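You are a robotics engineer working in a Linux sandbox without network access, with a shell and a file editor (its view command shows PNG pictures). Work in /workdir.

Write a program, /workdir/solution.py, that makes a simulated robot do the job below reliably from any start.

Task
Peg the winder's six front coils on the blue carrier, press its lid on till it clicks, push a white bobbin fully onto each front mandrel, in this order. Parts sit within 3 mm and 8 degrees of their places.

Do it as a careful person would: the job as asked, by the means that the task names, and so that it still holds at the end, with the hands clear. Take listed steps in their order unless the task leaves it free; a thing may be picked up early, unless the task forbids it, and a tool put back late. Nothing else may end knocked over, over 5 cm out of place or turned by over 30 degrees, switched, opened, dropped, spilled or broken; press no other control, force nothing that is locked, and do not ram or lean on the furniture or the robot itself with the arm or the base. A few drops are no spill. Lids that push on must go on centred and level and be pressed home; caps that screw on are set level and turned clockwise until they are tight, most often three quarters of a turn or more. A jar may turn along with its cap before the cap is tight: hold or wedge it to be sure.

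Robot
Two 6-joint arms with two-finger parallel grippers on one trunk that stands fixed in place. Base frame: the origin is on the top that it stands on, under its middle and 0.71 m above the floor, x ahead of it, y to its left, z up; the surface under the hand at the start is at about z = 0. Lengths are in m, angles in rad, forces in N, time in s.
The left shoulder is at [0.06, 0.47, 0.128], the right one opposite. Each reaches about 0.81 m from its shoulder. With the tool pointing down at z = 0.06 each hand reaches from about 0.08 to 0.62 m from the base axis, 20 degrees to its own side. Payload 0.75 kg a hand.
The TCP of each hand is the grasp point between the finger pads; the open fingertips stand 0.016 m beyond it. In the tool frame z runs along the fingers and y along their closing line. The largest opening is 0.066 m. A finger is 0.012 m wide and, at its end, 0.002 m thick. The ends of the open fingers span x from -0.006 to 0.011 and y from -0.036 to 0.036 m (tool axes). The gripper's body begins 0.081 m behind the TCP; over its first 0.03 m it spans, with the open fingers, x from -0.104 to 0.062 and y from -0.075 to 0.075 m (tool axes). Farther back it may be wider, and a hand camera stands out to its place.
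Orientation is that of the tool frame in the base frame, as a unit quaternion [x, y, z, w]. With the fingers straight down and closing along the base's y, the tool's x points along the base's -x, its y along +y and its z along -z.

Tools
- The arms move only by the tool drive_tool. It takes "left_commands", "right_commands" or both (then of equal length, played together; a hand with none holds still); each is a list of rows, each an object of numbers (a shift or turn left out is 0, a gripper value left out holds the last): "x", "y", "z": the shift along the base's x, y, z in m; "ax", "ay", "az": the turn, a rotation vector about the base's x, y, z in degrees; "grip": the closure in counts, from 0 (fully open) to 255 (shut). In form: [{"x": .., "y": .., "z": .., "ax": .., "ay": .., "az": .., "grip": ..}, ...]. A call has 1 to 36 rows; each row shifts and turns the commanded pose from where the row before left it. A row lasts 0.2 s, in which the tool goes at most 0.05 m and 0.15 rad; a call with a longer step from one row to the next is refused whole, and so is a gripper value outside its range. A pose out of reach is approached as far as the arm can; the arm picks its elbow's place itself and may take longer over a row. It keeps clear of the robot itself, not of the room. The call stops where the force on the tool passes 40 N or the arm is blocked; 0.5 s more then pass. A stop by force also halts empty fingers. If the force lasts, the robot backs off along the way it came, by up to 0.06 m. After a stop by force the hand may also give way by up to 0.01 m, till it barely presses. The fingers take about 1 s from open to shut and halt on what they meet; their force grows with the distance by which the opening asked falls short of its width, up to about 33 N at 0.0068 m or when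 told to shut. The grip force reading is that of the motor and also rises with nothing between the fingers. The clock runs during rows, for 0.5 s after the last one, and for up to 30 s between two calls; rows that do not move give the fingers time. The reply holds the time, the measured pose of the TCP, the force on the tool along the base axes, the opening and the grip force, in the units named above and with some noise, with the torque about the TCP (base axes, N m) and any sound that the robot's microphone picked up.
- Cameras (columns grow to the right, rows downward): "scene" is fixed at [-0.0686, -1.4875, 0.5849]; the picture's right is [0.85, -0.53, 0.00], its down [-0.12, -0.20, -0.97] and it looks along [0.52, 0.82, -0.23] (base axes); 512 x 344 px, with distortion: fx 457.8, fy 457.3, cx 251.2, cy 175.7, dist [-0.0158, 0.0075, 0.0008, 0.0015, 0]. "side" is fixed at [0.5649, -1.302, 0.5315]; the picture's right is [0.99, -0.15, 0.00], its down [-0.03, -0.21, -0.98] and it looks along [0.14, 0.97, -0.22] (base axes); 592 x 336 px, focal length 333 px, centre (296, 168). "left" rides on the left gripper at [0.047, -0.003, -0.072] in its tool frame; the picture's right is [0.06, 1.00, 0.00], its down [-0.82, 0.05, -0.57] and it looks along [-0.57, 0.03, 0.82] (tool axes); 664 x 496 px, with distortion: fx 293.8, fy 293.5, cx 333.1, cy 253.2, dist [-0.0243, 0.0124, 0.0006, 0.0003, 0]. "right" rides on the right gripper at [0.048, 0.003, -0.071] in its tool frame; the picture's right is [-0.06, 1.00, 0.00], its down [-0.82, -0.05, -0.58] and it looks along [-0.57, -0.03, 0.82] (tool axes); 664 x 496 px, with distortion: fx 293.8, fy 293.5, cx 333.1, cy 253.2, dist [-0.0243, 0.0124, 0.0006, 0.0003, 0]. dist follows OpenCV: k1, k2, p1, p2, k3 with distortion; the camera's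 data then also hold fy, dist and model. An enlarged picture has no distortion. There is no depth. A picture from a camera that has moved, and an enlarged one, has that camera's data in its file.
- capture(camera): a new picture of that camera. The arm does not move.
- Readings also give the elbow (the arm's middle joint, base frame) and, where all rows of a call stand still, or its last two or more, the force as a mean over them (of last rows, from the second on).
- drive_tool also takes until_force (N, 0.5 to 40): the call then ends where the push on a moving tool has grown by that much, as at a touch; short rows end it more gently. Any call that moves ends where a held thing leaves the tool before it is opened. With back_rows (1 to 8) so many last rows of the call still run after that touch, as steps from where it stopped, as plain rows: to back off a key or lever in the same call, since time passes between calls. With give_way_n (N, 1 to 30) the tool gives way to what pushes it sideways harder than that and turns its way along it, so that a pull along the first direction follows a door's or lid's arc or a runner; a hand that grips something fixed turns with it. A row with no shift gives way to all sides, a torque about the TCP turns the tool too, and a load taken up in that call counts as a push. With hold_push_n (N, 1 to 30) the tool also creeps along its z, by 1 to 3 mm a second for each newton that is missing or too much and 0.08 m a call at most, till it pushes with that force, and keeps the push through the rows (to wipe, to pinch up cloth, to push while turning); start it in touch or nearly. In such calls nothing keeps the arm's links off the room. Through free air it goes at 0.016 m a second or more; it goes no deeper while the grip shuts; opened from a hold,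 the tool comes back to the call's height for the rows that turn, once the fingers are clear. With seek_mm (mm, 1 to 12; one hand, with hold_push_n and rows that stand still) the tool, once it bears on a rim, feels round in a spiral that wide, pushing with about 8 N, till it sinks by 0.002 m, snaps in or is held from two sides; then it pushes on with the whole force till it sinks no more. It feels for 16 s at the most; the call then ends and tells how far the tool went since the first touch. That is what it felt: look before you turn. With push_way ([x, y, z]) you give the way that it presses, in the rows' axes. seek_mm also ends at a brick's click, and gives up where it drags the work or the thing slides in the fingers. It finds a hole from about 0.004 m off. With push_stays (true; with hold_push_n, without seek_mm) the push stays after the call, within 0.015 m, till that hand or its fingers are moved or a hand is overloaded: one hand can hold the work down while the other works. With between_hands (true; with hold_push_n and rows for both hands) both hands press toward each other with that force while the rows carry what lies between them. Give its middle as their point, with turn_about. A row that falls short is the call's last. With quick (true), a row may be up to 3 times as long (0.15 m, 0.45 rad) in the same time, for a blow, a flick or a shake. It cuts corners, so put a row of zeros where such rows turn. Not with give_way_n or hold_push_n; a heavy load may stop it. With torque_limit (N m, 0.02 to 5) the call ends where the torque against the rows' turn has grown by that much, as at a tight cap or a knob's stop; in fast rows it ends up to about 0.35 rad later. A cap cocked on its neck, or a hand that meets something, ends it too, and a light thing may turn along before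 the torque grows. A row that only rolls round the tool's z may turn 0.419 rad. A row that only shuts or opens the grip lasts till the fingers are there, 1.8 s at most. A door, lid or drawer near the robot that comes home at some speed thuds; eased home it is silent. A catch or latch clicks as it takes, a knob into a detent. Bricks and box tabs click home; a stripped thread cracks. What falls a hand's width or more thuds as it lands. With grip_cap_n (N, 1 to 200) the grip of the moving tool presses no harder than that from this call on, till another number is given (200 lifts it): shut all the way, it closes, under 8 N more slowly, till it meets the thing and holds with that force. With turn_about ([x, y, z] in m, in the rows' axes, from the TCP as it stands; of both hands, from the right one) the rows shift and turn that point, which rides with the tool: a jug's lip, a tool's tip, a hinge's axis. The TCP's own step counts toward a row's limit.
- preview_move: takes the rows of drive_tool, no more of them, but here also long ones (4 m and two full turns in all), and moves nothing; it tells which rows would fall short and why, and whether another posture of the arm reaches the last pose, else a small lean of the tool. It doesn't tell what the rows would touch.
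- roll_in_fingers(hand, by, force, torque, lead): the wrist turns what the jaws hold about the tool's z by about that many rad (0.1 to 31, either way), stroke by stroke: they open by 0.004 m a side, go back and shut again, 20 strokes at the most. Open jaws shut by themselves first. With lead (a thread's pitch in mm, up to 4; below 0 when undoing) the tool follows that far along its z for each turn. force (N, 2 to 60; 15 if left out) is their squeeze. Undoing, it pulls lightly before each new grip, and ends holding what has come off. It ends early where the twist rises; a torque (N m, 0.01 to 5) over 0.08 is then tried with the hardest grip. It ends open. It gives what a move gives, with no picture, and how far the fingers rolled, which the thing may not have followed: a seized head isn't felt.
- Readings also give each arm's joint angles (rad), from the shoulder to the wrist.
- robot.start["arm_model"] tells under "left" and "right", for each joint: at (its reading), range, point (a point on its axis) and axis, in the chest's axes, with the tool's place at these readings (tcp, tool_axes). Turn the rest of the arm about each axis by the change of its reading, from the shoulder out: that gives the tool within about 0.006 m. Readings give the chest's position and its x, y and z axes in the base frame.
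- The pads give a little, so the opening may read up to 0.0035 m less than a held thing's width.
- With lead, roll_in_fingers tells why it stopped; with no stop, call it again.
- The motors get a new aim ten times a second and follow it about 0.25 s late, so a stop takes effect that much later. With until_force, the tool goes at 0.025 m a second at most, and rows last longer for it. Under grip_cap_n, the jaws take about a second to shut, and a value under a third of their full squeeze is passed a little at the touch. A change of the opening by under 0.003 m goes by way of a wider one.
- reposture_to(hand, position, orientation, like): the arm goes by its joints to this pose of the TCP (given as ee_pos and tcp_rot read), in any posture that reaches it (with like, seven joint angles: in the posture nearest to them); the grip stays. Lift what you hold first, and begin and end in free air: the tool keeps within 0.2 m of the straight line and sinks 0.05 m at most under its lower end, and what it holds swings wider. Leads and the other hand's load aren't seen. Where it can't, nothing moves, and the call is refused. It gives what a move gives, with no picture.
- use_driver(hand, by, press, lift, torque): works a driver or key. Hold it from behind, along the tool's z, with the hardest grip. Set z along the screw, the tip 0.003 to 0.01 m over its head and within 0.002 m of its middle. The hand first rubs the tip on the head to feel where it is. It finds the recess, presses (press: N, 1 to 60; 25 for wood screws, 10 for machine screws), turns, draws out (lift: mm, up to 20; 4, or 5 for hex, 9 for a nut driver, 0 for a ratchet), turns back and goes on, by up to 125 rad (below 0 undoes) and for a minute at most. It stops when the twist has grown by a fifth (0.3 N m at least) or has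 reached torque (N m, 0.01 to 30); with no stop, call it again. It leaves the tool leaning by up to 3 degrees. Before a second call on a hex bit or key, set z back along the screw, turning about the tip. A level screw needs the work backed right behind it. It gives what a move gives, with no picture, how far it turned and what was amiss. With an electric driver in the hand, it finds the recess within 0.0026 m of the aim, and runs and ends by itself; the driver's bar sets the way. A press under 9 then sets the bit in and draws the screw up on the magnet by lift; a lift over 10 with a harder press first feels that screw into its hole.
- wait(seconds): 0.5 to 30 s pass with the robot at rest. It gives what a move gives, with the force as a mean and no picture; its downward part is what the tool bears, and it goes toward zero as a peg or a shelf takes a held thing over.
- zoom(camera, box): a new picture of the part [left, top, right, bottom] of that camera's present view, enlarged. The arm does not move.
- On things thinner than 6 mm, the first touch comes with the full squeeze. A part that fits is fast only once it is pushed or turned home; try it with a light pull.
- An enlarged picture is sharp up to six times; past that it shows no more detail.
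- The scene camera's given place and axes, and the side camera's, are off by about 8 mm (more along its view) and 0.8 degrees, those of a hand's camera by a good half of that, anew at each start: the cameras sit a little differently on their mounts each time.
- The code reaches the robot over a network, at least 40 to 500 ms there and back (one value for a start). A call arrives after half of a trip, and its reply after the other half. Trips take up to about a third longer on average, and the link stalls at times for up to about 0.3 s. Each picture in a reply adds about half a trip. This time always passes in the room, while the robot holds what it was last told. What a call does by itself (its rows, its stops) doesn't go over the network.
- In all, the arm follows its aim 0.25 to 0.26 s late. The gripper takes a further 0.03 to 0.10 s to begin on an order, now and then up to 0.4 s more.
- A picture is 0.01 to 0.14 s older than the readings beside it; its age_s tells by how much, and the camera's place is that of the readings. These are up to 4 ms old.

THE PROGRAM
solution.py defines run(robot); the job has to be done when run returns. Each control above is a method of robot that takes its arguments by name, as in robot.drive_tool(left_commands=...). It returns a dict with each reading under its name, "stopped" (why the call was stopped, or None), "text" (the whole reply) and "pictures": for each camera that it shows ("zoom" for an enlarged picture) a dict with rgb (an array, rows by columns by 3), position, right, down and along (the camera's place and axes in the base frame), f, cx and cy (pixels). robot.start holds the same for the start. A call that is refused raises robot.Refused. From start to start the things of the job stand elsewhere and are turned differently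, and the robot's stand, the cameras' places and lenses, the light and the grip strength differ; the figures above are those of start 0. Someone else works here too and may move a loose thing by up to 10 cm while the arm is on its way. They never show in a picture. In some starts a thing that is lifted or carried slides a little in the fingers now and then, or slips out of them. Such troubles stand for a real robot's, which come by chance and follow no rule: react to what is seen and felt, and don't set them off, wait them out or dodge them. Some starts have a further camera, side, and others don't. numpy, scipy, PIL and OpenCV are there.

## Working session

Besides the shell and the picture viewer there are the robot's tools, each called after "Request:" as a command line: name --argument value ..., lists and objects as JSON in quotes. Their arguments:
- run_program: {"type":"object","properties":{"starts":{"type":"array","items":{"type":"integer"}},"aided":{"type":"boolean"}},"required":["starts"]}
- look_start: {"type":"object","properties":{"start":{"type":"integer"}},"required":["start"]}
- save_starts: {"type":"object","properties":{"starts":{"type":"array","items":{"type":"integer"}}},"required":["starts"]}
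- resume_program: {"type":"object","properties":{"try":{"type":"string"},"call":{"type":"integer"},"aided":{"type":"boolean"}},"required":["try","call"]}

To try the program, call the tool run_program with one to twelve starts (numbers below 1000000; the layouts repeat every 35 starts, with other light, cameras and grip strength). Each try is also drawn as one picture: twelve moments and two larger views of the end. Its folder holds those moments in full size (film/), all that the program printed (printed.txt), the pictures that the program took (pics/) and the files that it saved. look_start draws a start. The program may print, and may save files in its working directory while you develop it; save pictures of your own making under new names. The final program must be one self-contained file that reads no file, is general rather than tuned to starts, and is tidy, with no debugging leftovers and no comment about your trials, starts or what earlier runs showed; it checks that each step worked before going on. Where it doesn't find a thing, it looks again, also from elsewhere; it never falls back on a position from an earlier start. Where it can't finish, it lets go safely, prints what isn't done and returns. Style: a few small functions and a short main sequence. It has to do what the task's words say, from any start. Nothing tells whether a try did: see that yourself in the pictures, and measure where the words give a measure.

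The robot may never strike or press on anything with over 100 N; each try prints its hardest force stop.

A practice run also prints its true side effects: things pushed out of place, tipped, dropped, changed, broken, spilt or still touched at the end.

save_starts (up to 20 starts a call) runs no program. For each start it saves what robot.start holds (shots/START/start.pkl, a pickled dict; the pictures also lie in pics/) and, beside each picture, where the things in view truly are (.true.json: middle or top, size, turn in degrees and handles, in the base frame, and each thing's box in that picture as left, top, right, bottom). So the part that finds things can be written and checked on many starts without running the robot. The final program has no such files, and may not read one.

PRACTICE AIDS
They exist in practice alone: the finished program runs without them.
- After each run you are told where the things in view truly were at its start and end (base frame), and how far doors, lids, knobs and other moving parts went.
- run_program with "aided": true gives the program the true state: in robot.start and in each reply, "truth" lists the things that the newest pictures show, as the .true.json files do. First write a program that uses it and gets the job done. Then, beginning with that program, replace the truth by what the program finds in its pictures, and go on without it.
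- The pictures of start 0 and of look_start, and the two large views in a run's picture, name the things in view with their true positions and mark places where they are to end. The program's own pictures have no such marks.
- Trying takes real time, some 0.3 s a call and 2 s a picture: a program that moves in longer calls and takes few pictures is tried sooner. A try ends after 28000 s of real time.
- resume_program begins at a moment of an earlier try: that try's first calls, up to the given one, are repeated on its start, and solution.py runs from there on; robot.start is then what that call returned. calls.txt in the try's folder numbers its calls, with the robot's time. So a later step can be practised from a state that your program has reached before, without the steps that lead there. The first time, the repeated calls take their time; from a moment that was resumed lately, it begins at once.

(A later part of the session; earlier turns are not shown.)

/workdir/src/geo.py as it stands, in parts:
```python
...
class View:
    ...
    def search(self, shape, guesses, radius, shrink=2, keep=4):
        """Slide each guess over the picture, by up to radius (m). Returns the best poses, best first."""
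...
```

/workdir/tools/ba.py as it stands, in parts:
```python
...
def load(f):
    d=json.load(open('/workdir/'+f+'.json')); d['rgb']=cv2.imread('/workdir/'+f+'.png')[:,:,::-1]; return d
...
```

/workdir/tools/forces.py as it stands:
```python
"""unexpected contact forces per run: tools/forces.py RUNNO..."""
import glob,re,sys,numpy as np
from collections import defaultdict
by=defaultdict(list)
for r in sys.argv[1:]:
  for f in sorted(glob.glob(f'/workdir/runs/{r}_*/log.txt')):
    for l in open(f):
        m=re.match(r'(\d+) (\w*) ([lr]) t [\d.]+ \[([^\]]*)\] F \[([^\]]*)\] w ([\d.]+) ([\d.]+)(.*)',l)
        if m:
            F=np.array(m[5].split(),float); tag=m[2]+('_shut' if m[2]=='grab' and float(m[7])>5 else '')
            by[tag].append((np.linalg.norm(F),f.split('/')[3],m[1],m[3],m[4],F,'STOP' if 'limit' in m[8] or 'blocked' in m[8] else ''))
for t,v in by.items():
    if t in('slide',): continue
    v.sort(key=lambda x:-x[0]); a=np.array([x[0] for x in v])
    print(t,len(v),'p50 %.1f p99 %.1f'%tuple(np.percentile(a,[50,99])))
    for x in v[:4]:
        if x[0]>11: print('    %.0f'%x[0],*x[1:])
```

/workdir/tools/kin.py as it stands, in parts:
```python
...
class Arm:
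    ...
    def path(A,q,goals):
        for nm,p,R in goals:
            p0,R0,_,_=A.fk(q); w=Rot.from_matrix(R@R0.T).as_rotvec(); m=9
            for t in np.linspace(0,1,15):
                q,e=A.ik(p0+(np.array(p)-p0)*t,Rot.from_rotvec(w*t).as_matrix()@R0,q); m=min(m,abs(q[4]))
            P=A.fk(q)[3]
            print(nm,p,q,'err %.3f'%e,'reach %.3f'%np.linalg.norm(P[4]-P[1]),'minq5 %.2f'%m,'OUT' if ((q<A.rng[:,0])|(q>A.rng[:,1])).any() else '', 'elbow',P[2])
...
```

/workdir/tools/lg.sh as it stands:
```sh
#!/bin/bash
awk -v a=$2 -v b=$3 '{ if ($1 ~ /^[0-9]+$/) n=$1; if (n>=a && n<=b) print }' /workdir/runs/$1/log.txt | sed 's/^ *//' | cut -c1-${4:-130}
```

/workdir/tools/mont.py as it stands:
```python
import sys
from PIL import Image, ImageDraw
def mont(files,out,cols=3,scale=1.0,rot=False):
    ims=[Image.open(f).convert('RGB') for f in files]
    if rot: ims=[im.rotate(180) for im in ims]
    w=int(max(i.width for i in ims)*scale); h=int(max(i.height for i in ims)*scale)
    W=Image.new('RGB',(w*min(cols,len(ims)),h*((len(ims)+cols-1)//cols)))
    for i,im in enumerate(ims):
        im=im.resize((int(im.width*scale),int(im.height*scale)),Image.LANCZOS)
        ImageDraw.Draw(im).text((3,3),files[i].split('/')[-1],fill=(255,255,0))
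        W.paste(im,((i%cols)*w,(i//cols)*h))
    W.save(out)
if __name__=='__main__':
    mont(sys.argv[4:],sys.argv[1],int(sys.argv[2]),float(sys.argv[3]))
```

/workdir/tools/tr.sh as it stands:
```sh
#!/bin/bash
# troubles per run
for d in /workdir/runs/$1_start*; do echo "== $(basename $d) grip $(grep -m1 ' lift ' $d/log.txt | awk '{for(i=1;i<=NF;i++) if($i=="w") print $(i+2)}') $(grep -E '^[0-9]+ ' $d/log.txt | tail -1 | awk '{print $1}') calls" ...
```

```bash
cd /workdir; tools/tr.sh 036 130 12; grep -H "@@" runs/036_*/log.txt | cut -c1-150; grep -H "lean -" runs/036_*/log.txt | tr -s ' ' | tr '\n' ' '; python tools/forces.py 036 | grep -A4 -E "^(grab|lift|approach| )" | cut -c1-120
```

```text
== 036_start211 grip 21.4 963 calls
at 291 in close_lid : dropped on purpose | 
at 318 in find : the lid was not found | 
at 515 in face : dropped on purpose | 
at 727 in find : the bobbin was not found | 
at 772 in find : the bobbin was not found | 
at 823 in find : the bobbin was not found | 
at 872 in find : the bobbin was not found | 
at 916 in find : the bobbin was not found | 
at 961 in find : the bobbin was not found | 
Stopped, as the bobbin was not found. Not done: mounting all six bobbins.
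== 036_start212 grip 29.3 952 calls
29 put_down r t 50.1 [ 101.1 -199.    79.9] F [0.2 0.9 0.1] w 0.0 23.4 stopped in row 11 (right hand): the held thing left the too
at 29 in put_down : the right hand did not get where it was sent | the held thing left the tool; the comm
at 311 in close_lid : dropped on purpose | 
at 335 in find : the lid was not found | 
at 383 in lift : dropped on purpose | 
at 684 in find : the bobbin was not found | 
at 746 in find : the bobbin was not found | 
at 797 in find : the bobbin was not found | 
at 848 in find : the bobbin was not found | 
at 899 in find : the bobbin was not found | 
at 950 in find : the bobbin was not found | 
Stopped, as the bobbin was not found. Not done: mounting all six bobbins.
== 036_start213 grip 32.5 405 calls
at 300 in close_lid : dropped on purpose | 
at 318 in grab : the lid was not seen | 
at 337 in find : the lid was not found | 
at 339 in find_lid : the lid was not seen | 
at 358 in find : the lid was not found | 
at 360 in find_lid : the lid was not seen | 
at 379 in find : the lid was not found | 
at 381 in find_lid : the lid was not seen | 
at 400 in find : the lid was not found | 
at 402 in find_lid : the lid was not seen | 
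Stopped, as the lid was not seen. Not done: pressing the lid on, mounting all six bobbins.
== 036_start214 grip 33.2 620 calls
== 036_start215 grip 27.9 760 calls
at 282 in close_lid : dropped on purpose | 
at 305 in find : the lid was not found | 
at 317 in grab : the lid was not seen clearly | 
at 337 in find : the lid was not found | 
at 349 in grab : the lid was not seen clearly | 
at 369 in find : the lid was not found | 
at 394 in close_lid : the carrier was not seen | 
at 518 in lift : dropped on purpose | 
at 715 in lean_for : the bobbin lies out of reach | 
at 723 in lean_for : the bobbin lies out of reach | 
at 731 in lean_for : the bobbin lies out of reach | 
at 739 in lean_for : the bobbin lies out of reach | 
== 036_start216 grip 29.8 747 calls
at 274 in close_lid : dropped on purpose | 
at 295 in find : the lid was not found | 
at 297 in find_lid : the lid was not seen | 
at 316 in find : the lid was not found | 
at 318 in find_lid : the lid was not seen | 
at 339 in find : the lid was not found | 
at 369 in close_lid : the lid did not click | 
at 525 in lift : dropped on purpose | 
at 574 in find : the bobbin was not found | 
at 612 in find : the bobbin was not found | 
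at 657 in find : the bobbin was not found | 
at 703 in find : the bobbin was not found | 
== 036_start39 grip 33.1 639 calls
267 lift r t 405.3 [ 102.  -195.5  123.7] F [-0.1  0.7  1.3] w 0.1 20.4 stopped in row 4 (right hand): the held thing left the too
at 267 in lift : the right hand did not get where it was sent | the held thing left the tool; the comma
== 036_start48 grip 32.7 593 calls
at 44 in grab : the carrier was not seen | 
== 036_start63 grip 33.0 141 calls
at 48 in grab : the carrier was not seen | 
at 66 in find : the carrier was not found | 
at 84 in find : the carrier was not found | 
at 102 in find : the carrier was not found | 
at 120 in find : the carrier was not found | 
at 138 in find : the carrier was not found | 
Stopped, as the carrier was not found. Not done: pegging all six coils, pressing the lid on, mounting all six bobbins.
== 036_start64 grip  74 calls
at 16 in find_stations : the winder's coils were not found | 
at 27 in find_stations : the winder's coils were not found | 
at 38 in find_stations : the winder's coils were not found | 
at 49 in find_stations : the winder's coils were not found | 
at 60 in find_stations : the winder's coils were not found | 
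at 71 in find_stations : the winder's coils were not found | 
Stopped, as the winder's coils were not found. Not done: pegging all six coils, pressing the lid on, mounting all six bobbins.
runs/036_start211/log.txt:  @@ DROP ('lid', 'close_lid', 1, 1) [205.2  12.1 115.1]
runs/036_start211/log.txt:      @@ DROP ('bobbin', 'face', 3, 0.05) [152.5 -74.4  89.4]
runs/036_start212/log.txt:  @@ DROP ('lid', 'close_lid', 2, 1) [206.5   1.6  99.9]
runs/036_start212/log.txt:        @@ DROP ('bobbin', 'lift', 2, 1) [ 298.8 -347.4   93. ]
runs/036_start213/log.txt:  @@ DROP ('lid', 'close_lid', 3, 1) [201.   -2.8  57.1]
runs/036_start215/log.txt:  @@ DROP ('lid', 'close_lid', 1, 0.8) [177.1 -34.9 111.8]
runs/036_start215/log.txt:        @@ DROP ('bobbin', 'lift', 5, 1) [ 290.8 -404.3   32.5]
runs/036_start216/log.txt:  @@ DROP ('lid', 'close_lid', 1, 0.65) [172.3 -57.9 110.9]
runs/036_start216/log.txt:        @@ DROP ('bobbin', 'lift', 8, 0.5) [144.7 -90.3  59.7]
runs/036_start211/log.txt: lean -10 runs/036_start211/log.txt: lean -10 runs/036_start211/log.txt: lean -10 runs/036_start214/log.txt: lean -15 runs/036_start39/log.txt: lean -10 grab 438 p50 2.2 p99 8.5
approach 661 p50 2.2 p99 5.6
grab_shut 138 p50 5.0 p99 9.4
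lift 172 p50 2.5 p99 7.8
put_down 94 p50 1.4 p99 3.0
let_go 256 p50 2.3 p99 6.7
draw_carrier 8 p50 6.7 p99 7.1
peg_coil 48 p50 1.3 p99 2.7
--
 126 p50 2.7 p99 9.3
hand_over_bobbin 14 p50 2.3 p99 3.5
mount_bobbin 34 p50 3.5 p99 5.4
press_bobbin 3 p50 3.2 p99 4.2
```

```bash
cd /workdir && head -32 runs/036_start64/log.txt | cut -c1-150; echo ======; sed -n 44,112p runs/036_start63/log.txt | cut -c1-150; echo =====; grep -n "@@" runs/036_start213/log.txt; tools/lg.sh 036_start213 300 339 130
```

```text
> find_stations l call 0
1 face l t 5.2 [295.9 100.5 245.5] F [-0.3 -0.2  0.6] w 44.9 0.1  
    find_fingers -> 1.0000
  look v001 coil sh 0.99 [13.4 38.8 25.2 -2.7  2.2 -2.3] at [440.2 138.8 213.6]
4 find_stations l t 8.5 [352.2 132.9 246.7] F [ 0.2 -2.8 -0.8] w 44.9 0.0  
  look v002 coil sh 0.91 [-0.4  0.7 -0.1  0.2  0.8 -0.3] at [442.6 134.4 220.2]
  look v003 coil sh 0.29 [14.7 -0.8 -3.1 -0.9  0.1 -4.5] at [439.8 234.  206.5]
7 rest l t 14.5 [235.9 370.4 325.2] F [ 0.8 -0.1 -1.8] w 44.9 0.1  
> find_stations r call 7
8 face r t 18.4 [ 291.7 -372.   248.4] F [-0.4  0.1  1.4] w 45.0 0.1  
    find_fingers -> 1.0000
  look v004 coil sh 0.51 [ 23.3 -32.7   6.5  -0.7  -2.8   0.6] at [ 421.5 -402.7  203.7]
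11 face r t 21.3 [ 295.5 -320.4  252.7] F [ 0.7 -2.6 -0.1] w 45.0 0.0  
    find_fingers -> 1.0000
  look v005 coil sh 0.45 [-43.  -25.   19.8   3.8  -0.7  -4.1] at [ 434.8 -345.   270. ]
14 face r t 24.5 [ 295.5 -271.1  251.1] F [ 1.3 -2.6  0.4] w 45.0 0.0  
    find_fingers -> 1.0000
  look v006 coil sh 0.44 [-24.5  28.2 -27.8  -3.9  -3.5  -1.1] at [ 387.2 -241.8  251.5]
  !! TROUBLE at 16 in find_stations : the winder's coils were not found | 
17  r t 27.5 [ 295.5 -270.1  251. ] F [ 0.1 -1.6 -1.4] w 52.8 0.1  
18  r t 29.4 [ 256.2 -271.8  252.1] F [ 1.1  3.  -0.9] w 52.8 0.1  
> find_stations r call 18
19 face r t 30.8 [ 294.7 -370.1  254.3] F [-0.5  1.2  1.8] w 45.3 0.0  
    find_fingers -> 1.0000
  look v007 coil sh 0.52 [-43.5  -2.6  19.8   1.7  -1.4   2.2] at [ 434.8 -372.6  270.5]
22 face r t 34.1 [ 295.6 -322.6  251.4] F [ 0.9 -1.7 -0.9] w 45.3 0.0  
    find_fingers -> 1.0000
  look v008 coil sh 0.45 [-24.4  36.3 -29.1  -7.3  -3.6  -1.2] at [ 385.9 -283.7  251.4]
25 face r t 37.0 [ 296.2 -270.7  252.2] F [ 1.2 -2.4 -0.7] w 45.3 0.1  
    find_fingers -> 1.0000
  look v009 coil sh 0.44 [-24.4  28.2 -28.2  -4.   -3.2  -1.2] at [ 386.8 -241.8  251.4]
  !! TROUBLE at 27 in find_stations : the winder's coils were not found | 
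======
33 put_down r t 52.4 [ 100.6 -198.    49.2] F [0.3 0.5 1.1] w 43.0 33.2 stopped in row 14 (right hand): the force on the tool changed by as much as wa
34 let_go r t 53.4 [  99.6 -201.1   49.3] F [ 0.6 -1.   0.3] w 53.0 0.0  
35 let_go r t 55.3 [  99.4 -199.6   83.7] F [-0.1 -0.5 -2.2] w 53.0 0.1  
36 rest r t 58.9 [ 234.5 -364.7  315. ] F [-0.3  0.2 -0.8] w 53.0 0.0  
> draw_carrier l call 36
    > find l carrier call 36
37 hover l t 62.0 [233.2  80.6 164.4] F [-1.4  3.8 -0.8] w 45.0 0.1  
          sightings []
39 hover l t 63.9 [163.   77.  258.5] F [ 0.   0.6 -1.8] w 45.0 0.1  
          sightings [(166, 50)]
        look v012 carrier sh 0.71 [-2.1 -3.9 -0.6 -0.4 -0.5  0.1] at [168.7  46.6  30.6]
          tray 0.300
42 hover l t 67.2 [168.3  55.2 164.8] F [-0.2  0.   1. ] w 45.0 0.2  
          sightings [(164, 49)]
        look v013 carrier sh 0.71 [-3.  -2.  -1.2  0.7 -0.8  0. ] at [168.1  47.3  31.2]
          tray 0.300
    lean 0
  > grab l carrier call 45
46 grab l t 70.4 [193.7   8.9  93.4] F [-1.2  4.3 -0.3] w 16.0 0.0  
47 grab l t 71.3 [194.6   7.   73.8] F [ 0.5 -0.8  1.8] w 16.0 0.1  
    look v014 carrier sh 0.49 [ 9.6 -9.8 -2.7  0.6  2.2  1.8] at [157.8  37.8  33.8]
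    !! TROUBLE at 48 in grab : the carrier was not seen where it was expected | 
49  l t 73.8 [194.7   7.3  70.8] F [-0.3 -2.   0.6] w 34.8 0.1  
50  l t 75.8 [195.7   5.1 112.3] F [ 0.   0.1 -2.7] w 34.8 0.0  
> draw_carrier l call 50
    > find l carrier call 50
51 hover l t 77.0 [168.4  46.6 170.9] F [ 2.2 -4.8  1.4] w 34.8 0.0  
          sightings []
53 hover l t 78.7 [164.4  46.4 254. ] F [-1.3  5.2 -2.5] w 34.8 0.0  
          sightings [(115, -7)]
        look v015 carrier sh 0.30 [ 3.9 -6.5 -3.8 -2.5 -2.3  1.7] at [111.8 -14.6  33.8]
56 hover l t 81.6 [225.6  47.7 256.8] F [ 1.4 -6.4  2. ] w 34.8 0.0  
          sightings []
58 hover l t 83.6 [163.  169.5 263. ] F [ 1.5 -2.4  1.6] w 34.8 0.0  
          sightings []
60 hover l t 85.3 [227.5 168.2 255. ] F [ 0.2 -0.2  1. ] w 34.8 0.1  
          sightings []
62 hover l t 87.5 [163.4  24.9 254.1] F [-0.4  6.1 -2.3] w 34.8 0.3  
          sightings [(114, -9)]
        look v016 carrier sh 0.52 [13.1 -3.4 19.8 -3.9  4.1  0.5] at [101.3 -14.   10.2]
65 hover l t 89.9 [226.5  25.8 256.9] F [ 1.2 -7.4  2.8] w 34.8 0.1  
          sightings []
      !! TROUBLE at 66 in find : the carrier was not found | 
67  l t 91.3 [228.   26.8 256.7] F [ 0.7 -4.5  0.7] w 44.0 0.1  
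68  l t 93.2 [215.4  25.1 293.6] F [-0.7  6.  -2.9] w 44.0 0.0  
> draw_carrier l call 68
    > find l carrier call 68
69 hover l t 95.1 [168.7  52.6 169.5] F [ 1.  -6.3  1.8] w 44.0 0.1  
          sightings []
71 hover l t 96.8 [162.4  47.2 255.5] F [-0.9  5.6 -2.8] w 44.0 0.1  
          sightings [(115, -7)]
        look v017 carrier sh 0.27 [ 4.3 -4.2 -0.9  2.8 -2.6  2.4] at [111.9 -12.3  30.9]
74 hover l t 99.4 [227.7  47.8 256.1] F [ 1.  -6.2  3.6] w 44.0 0.0  
          sightings []
76 hover l t 101.4 [163.4 170.7 263.8] F [-0.1 -3.3  1.7] w 44.0 0.0  
          sightings []
78 hover l t 103.0 [226.3 167.7 255.2] F [ 0.  -1.4  1.5] w 44.0 0.1  
          sightings []
80 hover l t 105.2 [163.5  25.6 253.1] F [-2.4  5.2 -2.1] w 44.0 0.1  
          sightings [(113, -9)]
        look v018 carrier sh 0.45 [13.3 -3.4 15.2 -3.   0.4  0.7] at [100.2 -14.1  14.8]
83 hover l t 107.7 [228.9  25.9 256.2] F [ 1.3 -6.8  3.5] w 44.0 0.0  
          sightings []
      !! TROUBLE at 84 in find : the carrier was not found | 
85  l t 109.2 [230.4  26.5 256.6] F [ 1.1 -6.2  2.2] w 52.8 0.0  
86  l t 111.0 [217.9  24.8 293.7] F [-1.5  7.1 -3.3] w 52.8 0.1  
> draw_carrier l call 86
    > find l carrier call 86
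87 hover l t 112.7 [167.1  52.7 169.3] F [ 0.7 -4.6  1.2] w 52.8 0.0  
=====
404:  @@ DROP ('lid', 'close_lid', 3, 1) [201.   -2.8  57.1]
300 close_lid r t 476.3 [204.6  -3.8  70.4] F [0.1 0.  2.5] w 43.1 32.0  
!! TROUBLE at 300 in close_lid : dropped on purpose | 
301  r t 477.2 [204.6  -3.9  70.3] F [ 0.1 -0.5  3.5] w 43.1 31.7  
302  r t 479.4 [207.3  -1.7 112.3] F [ 0.3 -0.4 -2.8] w 43.1 31.6  
> close_lid r call 302
> park_lid r call 302
> take r lid call 302
look v062 lid sh 0.93 [ 0.   0.1 13.7 -0.7  0.5 -0.2] at [203.6  -2.   94.7]
load [ 0.3 -0.   1.7 -0.3 -0.9  0. ]
> put_down r call 303
304 put_down r t 483.1 [ 100.4 -198.8   99.6] F [-0.4 -0.4  1.4] w 43.1 32.4  
305 put_down r t 484.4 [ 100.4 -197.6   93.1] F [-0.5  0.8  1.2] w 43.1 31.6  
306 put_down r t 488.7 [ 100.4 -196.4   62.7] F [ 0.6 -0.2 -0.3] w 43.1 31.1 stopped in row 18 (right hand): the force on the tool
307 let_go r t 490.4 [ 100.1 -197.5   62.5] F [ 0.7 -0.1 -0.4] w 52.8 0.0  
308 let_go r t 492.4 [ 100.  -198.1   95.7] F [-0.7 -1.3 -2.5] w 52.8 0.1  
> find r carrier call 308
309 hover r t 494.8 [199.5  -2.3 161.6] F [-1.4 -5.3 -2.1] w 52.8 0.1  
sightings [(196, -1)]
look v063 carrier sh 0.76 [-4.3 -2.6 -0.7  0.3 -0.1 -0. ] at [200.3  -3.6  30.7]
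tray 0.356
> find_lid r call 311
> find r lid call 311
312 hover r t 499.3 [ 101.4 -194.5  180.1] F [2.2 2.9 1.8] w 52.8 0.1  
sightings [(97, -195)]
look v064 lid sh 0.93 [-0.2 -1.7  2.3  0.7  2.9  0.1] at [  97.2 -196.7   44.7]
tray 0.386
> pick_up r lid call 314
lean 0
> grab r lid call 315
316 grab r t 502.1 [ 106.6 -196.4  110.4] F [0.1 0.7 1. ] w 52.8 0.0  
317 grab r t 503.0 [ 107.3 -194.3   89.7] F [0.8 0.6 1.4] w 52.8 0.0  
look v065 lid sh 0.00 [19.9 -6.7  2.  -0.5  1.5 -0.2] at [  83.3 -201.8   42.7]
!! TROUBLE at 318 in grab : the lid was not seen where it was expected | 
319  r t 504.8 [ 106.9 -194.5   89.2] F [0.9 0.9 1.8] w 52.8 0.0  
320  r t 506.7 [ 108.3 -194.2  128.4] F [ 0.2 -0.4 -1.7] w 52.8 0.1  
> close_lid r call 320
> find r carrier call 320
321 hover r t 509.1 [201.1  -3.1 161.8] F [-2.4 -4.2 -0.7] w 52.8 0.0  
sightings [(197, -1)]
look v066 carrier sh 0.75 [-3.7 -2.5 -0.6  0.2 -0.6  0. ] at [200.7  -3.5  30.6]
tray 0.354
> find_lid r call 323
> find r lid call 323
324 hover r t 513.8 [ 101.3 -194.2  182. ] F [2.1 2.2 0.8] w 52.8 0.0  
sightings []
326 hover r t 515.8 [ 161.3 -200.   251. ] F [-1.6 -3.  -1.7] w 52.8 0.0  
sightings []
328 hover r t 517.8 [ 281.4 -201.4  257.2] F [-2.3 -2.5 -1.9] w 52.8 0.0  
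sightings []
330 hover r t 520.2 [164.6 -79.9 254.8] F [-0.3 -4.3 -2.8] w 52.8 0.1  
sightings []
332 hover r t 522.2 [282.4 -76.8 254.2] F [-3.2 -5.6 -3.1] w 52.8 0.1  
sightings []
334 hover r t 525.4 [ 160.  -320.8  273.5] F [0.5 1.6 1.8] w 52.8 0.1  
sightings []
336 hover r t 527.6 [ 278.6 -322.3  251.3] F [-2.1 -2.5 -1.8] w 52.8 0.0  
sightings []
!! TROUBLE at 337 in find : the lid was not found | 
338 hover r t 531.3 [201.5  -4.5 165. ] F [-1.1 -5.6 -2.6] w 52.8 0.0  
look v067 lid sh 0.71 [ 11.4 -57.3  68.6  -3.1  -7.2   0.1] at [188.  -60.3 -19.9]
!! TROUBLE at 339 in find_lid : the lid was not seen where it was expected | 
```

```bash
cd /workdir && python - <<'E'
import pickle,numpy as np,cv2,sys
sys.path[:0]=['src','tools']
out=[]
for s,ns in ((63,(52,54,55,63,64)),(213,(325,))):
    d=pickle.load(open(f'runs/036_start{s}/log.pkl','rb'))
    for e in d['log']:
        if e['kind']=='pic' and e['n'] in ns:
            f=f'/tmp/p{s}_{e["n"]}.png'; cv2.imwrite(f,e['pic']['rgb'][:,:,::-1]); out.append(f)
out=['runs/036_start64/v%03d.jpg'%k for k in (4,5,6)]+out
from mont import mont
mont(out,'/tmp/m.png',3,0.68)
E
```

```text
(no output)
```

View /tmp/m.png

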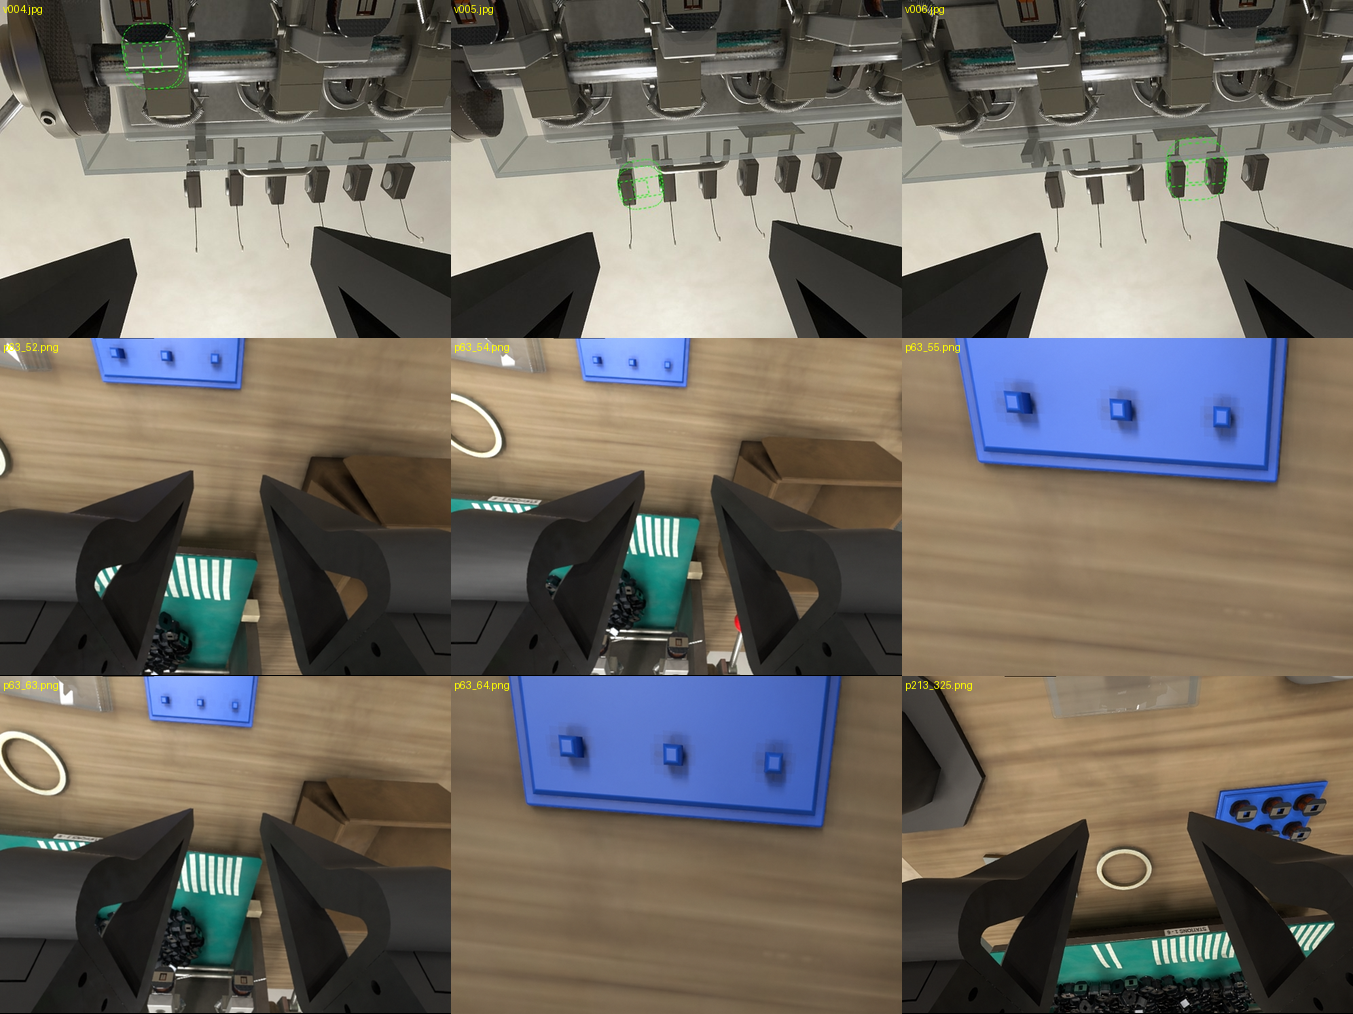

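```bash
cd /workdir && tools/lg.sh 036_start215 304 425 130 | grep -v -E "hover|sightings \[\]|approach|^>" | head -64; echo ....; tools/lg.sh 036_start216 294 380 130 | grep -v -E "hover|sightings \[\]|approach|^>" | head -60
```

```text
!! TROUBLE at 305 in find : the lid was not found | 
look v061 lid sh 0.91 [ 37.7 -42.5   8.1   4.8  -0.4  -0.8] at [157.7 -35.   39.5]
lean 0
309 grab r t 497.9 [160.9 -30.5 109.1] F [1.3 5.5 0.6] w 53.0 0.0  
310 grab r t 498.9 [158.9 -32.7  84.9] F [-0.7  0.   0.8] w 53.0 0.0  
look v062 lid sh 0.71 [-1.7 -1.5 23.9 -0.2  0.6  1.7] at [159.6 -38.5  15.9]
312 grab r t 500.6 [161.7 -33.4  63.6] F [-0.5  0.1 10.5] w 52.4 0.2  
look v063 lid sh 0.51 [-20.1  -9.4   0.8  -0.4  -0.8   0.4] at [179.7 -44.   14.8]
314 grab r t 502.5 [181.  -41.8  63.4] F [0.7 4.  2.8] w 52.7 0.0  
look v064 lid sh 0.54 [-19.3  -6.2  -1.9  -0.8  -1.6   0.6] at [198.4 -50.9  16.5]
316 grab r t 504.2 [196.6 -48.5  63.7] F [-0.6  3.7  4.1] w 52.7 0.0  
look v065 lid sh 0.55 [-19.3  -6.5   2.2  -0.5   0.1   0.6] at [216.6 -58.5  13.9]
!! TROUBLE at 317 in grab : the lid was not seen clearly | 
318  r t 506.0 [196.7 -48.6  63.6] F [-0.3  3.7  4.2] w 52.7 0.1  
319  r t 508.1 [199.  -50.1  99.4] F [-1.   1.5 -1.7] w 52.7 0.0  
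sightings [(227, -7)]
look v066 carrier sh 0.71 [-5.6  2.1  0.8 -1.  -1.4  0. ] at [232.8  -5.6  29.2]
tray 0.346
sightings [(267, 1)]
look v067 lid sh 0.00 [-0.  0.  0.  0. -0.  0.] at [268.   1.  47.]
!! TROUBLE at 337 in find : the lid was not found | 
look v068 lid sh 0.95 [ 34.3 -39.9  -5.1  -1.3  -0.1  -1.5] at [194.5 -46.7  51.8]
lean 0
341 grab r t 535.8 [195.2 -47.4 121.7] F [ 1.9  4.3 -0.2] w 52.7 0.1  
342 grab r t 536.8 [195.7 -49.7  97.9] F [-1.1  0.9  1.3] w 52.7 0.0  
look v069 lid sh 0.51 [ 8.1 -3.8 16.7  3.2  1.4  1.6] at [186.4 -50.1  35. ]
344 grab r t 538.6 [192.6 -48.5  80.1] F [-0.5 -4.1 -1. ] w 52.7 0.1  
look v070 lid sh 0.66 [ -8.5   0.1 -17.4  -2.4  -3.9  -1.5] at [196.  -48.8  52.2]
346 grab r t 540.4 [197.5 -48.8  99.5] F [1.5 4.3 0.4] w 52.7 0.0  
look v071 lid sh 0.89 [ 2.1  1.7 -5.4  0.9 -8.9  0.2] at [193.1 -47.6  57.3]
348 grab r t 542.4 [186.2 -45.6 103.9] F [ 1.1  4.5 -0.2] w 52.7 0.0  
look v072 lid sh 0.95 [ 1.4  1.1  1.6 -0.9 -4.8  0.3] at [187.8 -46.   56.5]
!! TROUBLE at 349 in grab : the lid was not seen clearly | 
350  r t 544.2 [186.5 -46.  104.1] F [ 1.9  4.4 -0.2] w 52.7 0.1  
351  r t 546.2 [189.6 -42.8 142.3] F [-1.   1.2 -1.9] w 52.7 0.1  
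sightings [(228, -7)]
look v073 carrier sh 0.75 [-2.2  1.9  0.1 -0.8  0.4 -0.6] at [231.   -5.4  29.9]
tray 0.352
sightings [(260, 6)]
look v074 lid sh 0.00 [ 0.  0. -0. -0. -0. -0.] at [260.   7.  47.]
!! TROUBLE at 369 in find : the lid was not found | 
look v075 lid sh 0.83 [ 38.  -40.3  -6.   -1.4  -1.4  -1.3] at [193.3 -47.   54. ]
lean 0
373 grab r t 574.0 [194.  -48.5 125.1] F [ 1.3  5.  -0.2] w 52.7 0.1  
374 grab r t 575.0 [191.7 -50.2  98.5] F [-0.3  0.9  1.8] w 52.7 0.0  
look v076 lid sh 0.78 [-0.5 -0.4 -3.1  2.5 -6.5  0.5] at [193.7 -47.5  57. ]
376 grab r t 577.0 [191.1 -46.8 104.4] F [-0.4 -4.1  0.3] w 52.7 0.1  
look v077 lid sh 0.86 [-1.7 -0.7 10.9  1.2 -6.9  0.6] at [192.  -47.8  45.9]
378 grab r t 579.3 [185.4 -45.8  91.1] F [-0.1 -0.9  1.3] w 52.7 0.1  
look v078 lid sh 0.95 [ -1.4   1.7 -10.6  -4.2  -1.7  -0.4] at [188.3 -45.1  56.8]
380 grab r t 581.2 [187.7 -47.  104.5] F [1.4 5.7 0.4] w 52.7 0.2  
look v079 lid sh 0.97 [ 4.4  0.1 -1.7 -0.5  0.7 -0.2] at [183.4 -46.4  58.5]
386 grab r t 592.1 [180.6 -46.5  63.4] F [-0.2  0.1  1.9] w 52.7 0.0  
387 grab r t 593.8 [180.7 -46.8  63. ] F [0.7 0.2 4.4] w 43.1 27.9  
388 lift r t 595.4 [180.8 -45.9  80.4] F [ 0.1  0.3 -2.6] w 43.1 27.7  
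389 lift r t 597.0 [180.6 -44.  141.4] F [ 0.3  0.  -2.9] w 43.1 28.0  
look v080 lid sh 0.93 [-11.7  -0.1   4.3  -0.5  -1.3  -0.2] at [195.2 -43.9 133.1]
load [-12.3  -0.4  -7.1  -0.2  -1.3  -0.1]
391 close_lid r t 599.5 [216.3  -6.6 137.6] F [-0.9 -5.1 -1.4] w 43.1 28.2  
392 close_lid r t 600.5 [217.4  -7.3 121.8] F [0.1 0.9 1.2] w 43.1 28.0  
look v081 lid sh 0.95 [ 0.5  0.7 -0.8  1.5 -0.4  0.7] at [232.4  -6.8 113.7]
load [-11.9   0.2  -7.9   1.3  -1.7   0.6]
look v082 carrier sh 0.33 [-17.7   0.2   0.5  -1.   -7.5   0.2] at [249.5  -7.1  29.4]
!! TROUBLE at 394 in close_lid : the carrier was not seen where it was expected | 
....
!! TROUBLE at 295 in find : the lid was not found | 
look v073 lid sh 0.78 [ 31.1 -64.2  -2.6   1.7   0.   -1.2] at [176.9 -48.2  50.5]
!! TROUBLE at 297 in find_lid : the lid was not seen where it was expected | 
298  r t 420.5 [214.   12.8 164.4] F [-1.  -6.2 -2.4] w 44.2 0.0  
299  r t 422.3 [214.   16.3 203.5] F [-2.2 -7.5 -2.6] w 44.2 0.0  
sightings [(207, 0)]
look v074 carrier sh 0.66 [-3.4 14.8  0.2 -0.1 -1.   0.2] at [210.4  15.8  29.8]
tray 0.350
!! TROUBLE at 316 in find : the lid was not found | 
look v075 lid sh 0.76 [ 31.3 -73.3  13.5  -2.9   0.4  -1.2] at [176.7 -57.5  34.3]
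!! TROUBLE at 318 in find_lid : the lid was not seen where it was expected | 
319  r t 445.0 [214.5  14.9 165.2] F [-1.5 -7.1 -2.4] w 52.7 0.0  
320  r t 446.8 [214.   17.2 205.1] F [-2.6 -8.  -3.3] w 52.7 0.0  
sightings [(207, 0)]
look v076 carrier sh 0.66 [-3.2 14.9 -0.  -0.  -0.9  0.2] at [210.2  15.9  30. ]
tray 0.350
sightings [(194, 22)]
look v077 lid sh 0.00 [-0.  0.  0. -0. -0. -0.] at [194.  23.  47.]
sightings [(230, -12)]
look v078 lid sh 0.47 [-6.1 19.5 24.6 -5.3 -1.  -2.5] at [237.1   7.5  22.4]
!! TROUBLE at 339 in find : the lid was not found | 
look v079 lid sh 0.87 [ 31.1 -65.8  -5.3 -12.6   0.   -1.3] at [177.  -49.9  53.3]
lean 0
343 grab r t 470.3 [180.1 -64.9 128.1] F [ 1.4  4.5 -0.5] w 52.7 0.1  
344 grab r t 471.4 [180.  -61.8  94.5] F [1.4 1.4 1.5] w 52.7 0.1  
look v080 lid sh 0.97 [-0.3  4.  -4.7 -0.3  2.3 -0.4] at [177.3 -47.   58.7]
347 grab r t 475.8 [179.9 -53.9  63.7] F [0.  0.7 2.9] w 52.9 0.9  
348 grab r t 477.3 [179.7 -53.9  63.2] F [ 0.9 -0.4  3.4] w 42.9 29.7  
349 lift r t 478.7 [180.6 -55.3  78.8] F [ 0.  -0.7 -3.7] w 42.9 30.3  
350 lift r t 480.1 [181.3 -52.3 137.1] F [ 1.  -0.1 -2.8] w 42.9 29.9  
look v081 lid sh 0.94 [ 1.2  1.5 -2.3  0.5 -0.2 -0.2] at [178.9 -48.8 133.3]
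load [ -0.3  -0.3 -11.3   0.8  -0.5  -0.6]
352 close_lid r t 482.2 [210.8  14.7 133.3] F [-2.8 -5.9 -1.3] w 42.9 30.6  
353 close_lid r t 483.1 [211.   12.4 117.2] F [-0.6  0.1  0.7] w 42.9 29.6  
look v082 lid sh 0.95 [ 0.1 -0.1 -0.1  0.1 -0.1  0.1] at [208.2  15.4 112.5]
load [ -0.2  -0.4 -11.4   0.9  -0.6  -0.5]
look v083 carrier sh 0.45 [ -3.7 -21.   -3.4   7.2  -1.6  -1.2] at [211.9  -5.2  33.4]
356 close_lid r t 486.2 [213.9   1.7  74.8] F [0.3 1.1 0.2] w 42.9 30.2  
look v084 lid sh 0.93 [ 0.  -0.  -0.1  0.2  0.1  0.1] at [211.3   2.5  70. ]
load [ -0.2  -0.5 -11.5   1.1  -0.5  -0.4]
look v085 carrier sh 0.52 [0.4 5.5 2.8 2.1 0.  0.1] at [209.4   8.9  28.5]
363 close_lid r t 496.8 [211.5   9.   60. ] F [ 0.9 -0.7  6.4] w 42.9 30.2  
364 slide r t 497.8 [211.7   9.4  59.6] F [ 0.8 -1.1  8.6] w 42.9 29.6  
365 slide r t 499.4 [211.5   9.8  57.8] F [ 0.8  0.5 20.3] w 43.3 29.7  
366 slide r t 500.6 [211.4   9.7  57.6] F [-0.2  1.5 23.1] w 43.3 30.3  
367 slide r t 501.6 [211.3   9.7  57.5] F [ 0.4  0.2 25.5] w 43.3 30.0  
368 slide r t 502.6 [211.3  10.   57.3] F [ 1.   1.7 27. ] w 43.5 29.6  
369 slide r t 504.2 [211.4   9.9  57.6] F [1.1 0.6 7.8] w 43.5 29.5  
slide -> 0.0027
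!! TROUBLE at 369 in close_lid : the lid did not click | 
370  r t 505.0 [211.4   9.9  57.6] F [0.3 0.7 9.3] w 43.5 30.3  
371  r t 506.8 [213.2   8.6  91.7] F [-0.6 -0.2 -3.6] w 43.2 30.0  
look v086 lid sh 0.91 [-0.3  0.6  0.3  1.6  1.  -0.1] at [211.2  10.5  87.1]
load [ -0.4   0.2 -11.2   2.7   0.5  -0.5]
373 put_down r t 510.3 [  99.7 -199.3   87.6] F [1.1 0.3 0.3] w 43.2 29.9  
374 put_down r t 511.5 [  99.5 -199.4   82.3] F [-0.6  0.5  1.4] w 43.2 29.7  
375 put_down r t 515.2 [  99.2 -201.5   55.5] F [-0.7 -1.5 -1.6] w 43.2 30.1 stopped in row 15 (right hand): the force on the tool
376 let_go r t 516.2 [  98.3 -201.2   55.3] F [-0.5  0.3 -0.9] w 53.3 0.0  
377 let_go r t 517.8 [  97.9 -203.7   88.1] F [ 1.2 -0.7 -2.5] w 53.3 0.0  
sightings [(206, 12)]
```

```bash
cd /workdir && cat > tools/shares.py <<'E'
"""shares of looks by kind and step: tools/shares.py RUNNO..."""
import glob,re,sys,numpy as np
from collections import defaultdict
by=defaultdict(list)
for r in sys.argv[1:]:
  for f in sorted(glob.glob(f'/workdir/runs/{r}_*/log.txt')):
    if '@@' in open(f).read() and r!='033': continue
    L=open(f).read().split('\n'); tag=''
    for i,l in enumerate(L):
        if '@@' in l: break
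        m=re.match(r'\d+ (\w*) [lr] t',l)
        if m: tag=m[1]; w=float(re.search(r' w ([\d.]+)',l)[1])
        m=re.search(r'look v(\d+) (\w+) sh ([\d.]+) \[([^\]]*)\]',l)
        if m and not L[i+1].strip().startswith(('load','look')):
            by[m[2],tag].append((float(m[3]),f.split('/')[3],m[1],np.array(m[4].split(),float)))
for k,v in sorted(by.items()):
    a=np.array([x[0] for x in v]); print(k,len(v),np.percentile(a,[0,1,5,50]).round(2),' '.join('%s:%s'%(x[1][2:].replace('_start','/'),x[2]) for x in sorted(v,key=lambda x:x[0])[:4]))
for x in sorted(by['lid','grab'],key=lambda x:x[0])[:12]: print(*x)
E
python tools/shares.py 029 030 031 032 033 036
```

```text
('carrier', 'close_lid') 99 [0.57 0.57 0.6  0.69] 1/33:061 2/209:062 0/22:058 0/34:056
('carrier', 'grab') 61 [0.11 0.13 0.66 0.78] 9/31:011 6/48:013 6/63:014 9/31:015
('carrier', 'hover') 475 [0.22 0.39 0.63 0.72] 6/63:024 9/31:012 6/63:017 6/63:019
('carrier', 'peg_coil') 338 [0.53 0.61 0.69 0.8 ] 0/20:022 0/34:023 2/200:025 0/24:022
('coil', 'face') 827 [0.01 0.02 0.29 0.9 ] 9/12:006 9/31:006 9/10:006 9/11:006
('coil', 'find_stations') 70 [0.02 0.03 0.03 0.29] 3/221:008 2/204:008 3/211:006 3/214:006
('coil', 'grab') 961 [0.14 0.53 0.74 0.83] 0/22:065 0/22:063 0/13:101 0/13:105
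('coil', 'hover') 499 [0.   0.   0.15 0.81] 9/11:131 9/11:140 9/11:144 9/11:146
('coil', 'let_go') 329 [0.67 0.7  0.73 0.81] 2/207:032 9/9:029 1/30:032 1/26:053
('lid', 'grab') 131 [0.   0.22 0.87 0.96] 2/208:008 1/34:008 2/204:011 3/211:062
('lid', 'hover') 122 [0.76 0.78 0.84 0.93] 2/206:007 3/211:064 1/28:009 0/34:008
('mandrel', 'mount_bobbin') 288 [0.53 0.61 0.64 0.75] 1/13:132 2/206:134 9/12:088 1/33:117
0.0 032_start208 008 [-12.9   7.8 -22.4   0.5  -0.3  -1.3]
0.14 031_start34 008 [ 11.7 -18.8  -2.7  -0.7  -0.6   9.9]
0.41 032_start204 011 [ -8.5   6.3 -30.5  -2.6   1.3  -1.9]
0.45 033_start211 062 [-15.6  15.1  11.7   0.5   0.2   1.1]
0.52 032_start204 010 [-11.9  11.  -14.7  -0.7  -1.    3.8]
0.81 030_start34 009 [-6.6 -0.5 -4.4 -1.3 -1.1 -0.7]
0.86 031_start29 092 [ -8.5 -14.    1.3  -0.9   3.1   3.7]
0.88 029_start10 050 [ 4.9  2.6 -0.6  0.4  0.1  0.3]
0.89 031_start29 007 [ -5.2 -10.2   4.2  -2.4   2.7   2.5]
0.9 029_start12 056 [ 4.8  3.3 -1.   0.4 -0.2  0.6]
0.9 029_start7 050 [ 5.2  4.5 -0.7  0.5  0.   0.2]
0.9 030_start16 008 [ 4.2  1.8 -0.4  0.2  1.4 -0.5]
```

```bash
cd /workdir && cat > tools/someone.py <<'E'
"""things that were moved between two sights of them"""
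import glob,re,sys,numpy as np
n=0
for f in sorted(glob.glob('/workdir/runs/0[2-9]*_*/log.txt')):
    if f.split('/')[3]<(sys.argv[1] if len(sys.argv)>1 else '024'): continue
    n+=1; L=open(f).read().split('\n')
    for i,l in enumerate(L):
        m=re.search(r'TROUBLE at (\d+) in (\w+) : the (\w+) was not seen',l)
        if m and m[2] in('grab','home_in','peg_coil','close_lid'):
            kind='coil' if m[3]=='bobbin' else m[3]
            good=lambda x:(q:=re.search(r'look v\d+ %s sh ([\d.]+) \[[^\]]*\] at \[([^\]]*)\]'%kind,x)) and float(q[1])>.6 and np.array(q[2].split(),float)
            a=[g for x in L[:i] if isinstance(g:=good(x),np.ndarray)]; b=[g for x in L[i:] if isinstance(g:=good(x),np.ndarray)]
            tray=[x.split()[-1] for x in L[:i] if 'tray 0.' in x]
            if a and b: print(f.split('/')[3],m[1],m[3],a[-1].round(),b[0].round(),'d',(b[0]-a[-1]).round()[:2],'tray',tray[-1:], 'DROP' if any('@@' in x for x in L[:i]) else '')
print(n,'runs')
E
python tools/someone.py
```

```text
029_start31 39 carrier [249.  20.  31.] [177.  68.  33.] d [-72.  49.] tray ['0.298'] 
030_start13 501 bobbin [ 207. -486.   27.] [ 220. -482.   36.] d [13.  4.] tray ['0.300'] 
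030_start13 516 bobbin [ 207. -486.   27.] [ 221. -484.   33.] d [14.  3.] tray ['0.300'] 
030_start20 97 carrier [203.   9.  29.] [203.   9.  30.] d [0. 0.] tray ['0.360'] 
030_start22 328 bobbin [ 324. -427.   27.] [ 324. -427.   28.] d [-0.  0.] tray ['0.350'] 
030_start22 336 bobbin [ 324. -427.   28.] [ 323. -427.   28.] d [-0.  0.] tray ['0.338'] 
030_start22 345 bobbin [ 323. -427.   28.] [ 323. -427.   28.] d [ 0. -0.] tray ['0.338'] 
030_start22 353 bobbin [ 323. -427.   28.] [ 323. -427.   28.] d [0. 0.] tray ['0.338'] 
031_start29 530 bobbin [ 199. -397.   22.] [ 200. -397.   21.] d [1. 0.] tray ['0.338'] 
031_start29 553 bobbin [ 200. -396.   22.] [ 200. -396.   23.] d [-0.  0.] tray ['0.342'] 
031_start29 562 bobbin [ 200. -396.   23.] [ 200. -396.   21.] d [-0. -0.] tray ['0.340'] 
031_start34 19 lid [239. -96.  42.] [ 142. -100.   43.] d [-96.  -4.] tray ['0.302'] 
032_start204 27 lid [211. -68.  44.] [286. -64.  45.] d [75.  4.] tray ['0.312'] 
032_start208 21 lid [251. -74.  39.] [178. -55.  40.] d [-73.  20.] tray ['0.334'] 
033_start211 259 lid [  98. -200.   41.] [  80. -142.   40.] d [-17.  58.] tray ['0.324'] 
036_start213 318 lid [  97. -197.   45.] [188. -60. -20.] d [ 91. 136.] tray ['0.386'] DROP
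036_start215 317 lid [160. -38.  16.] [194. -47.  52.] d [35. -8.] tray ['0.352'] DROP
036_start215 349 lid [188. -46.  56.] [193. -47.  54.] d [ 6. -1.] tray ['0.346'] DROP
036_start215 394 carrier [231.  -5.  30.] [227.  -4.  30.] d [-4.  1.] tray ['0.352'] DROP
036_start48 44 carrier [210.  40.  30.] [251.  12.  30.] d [ 41. -28.] tray ['0.302'] 
74 runs
```

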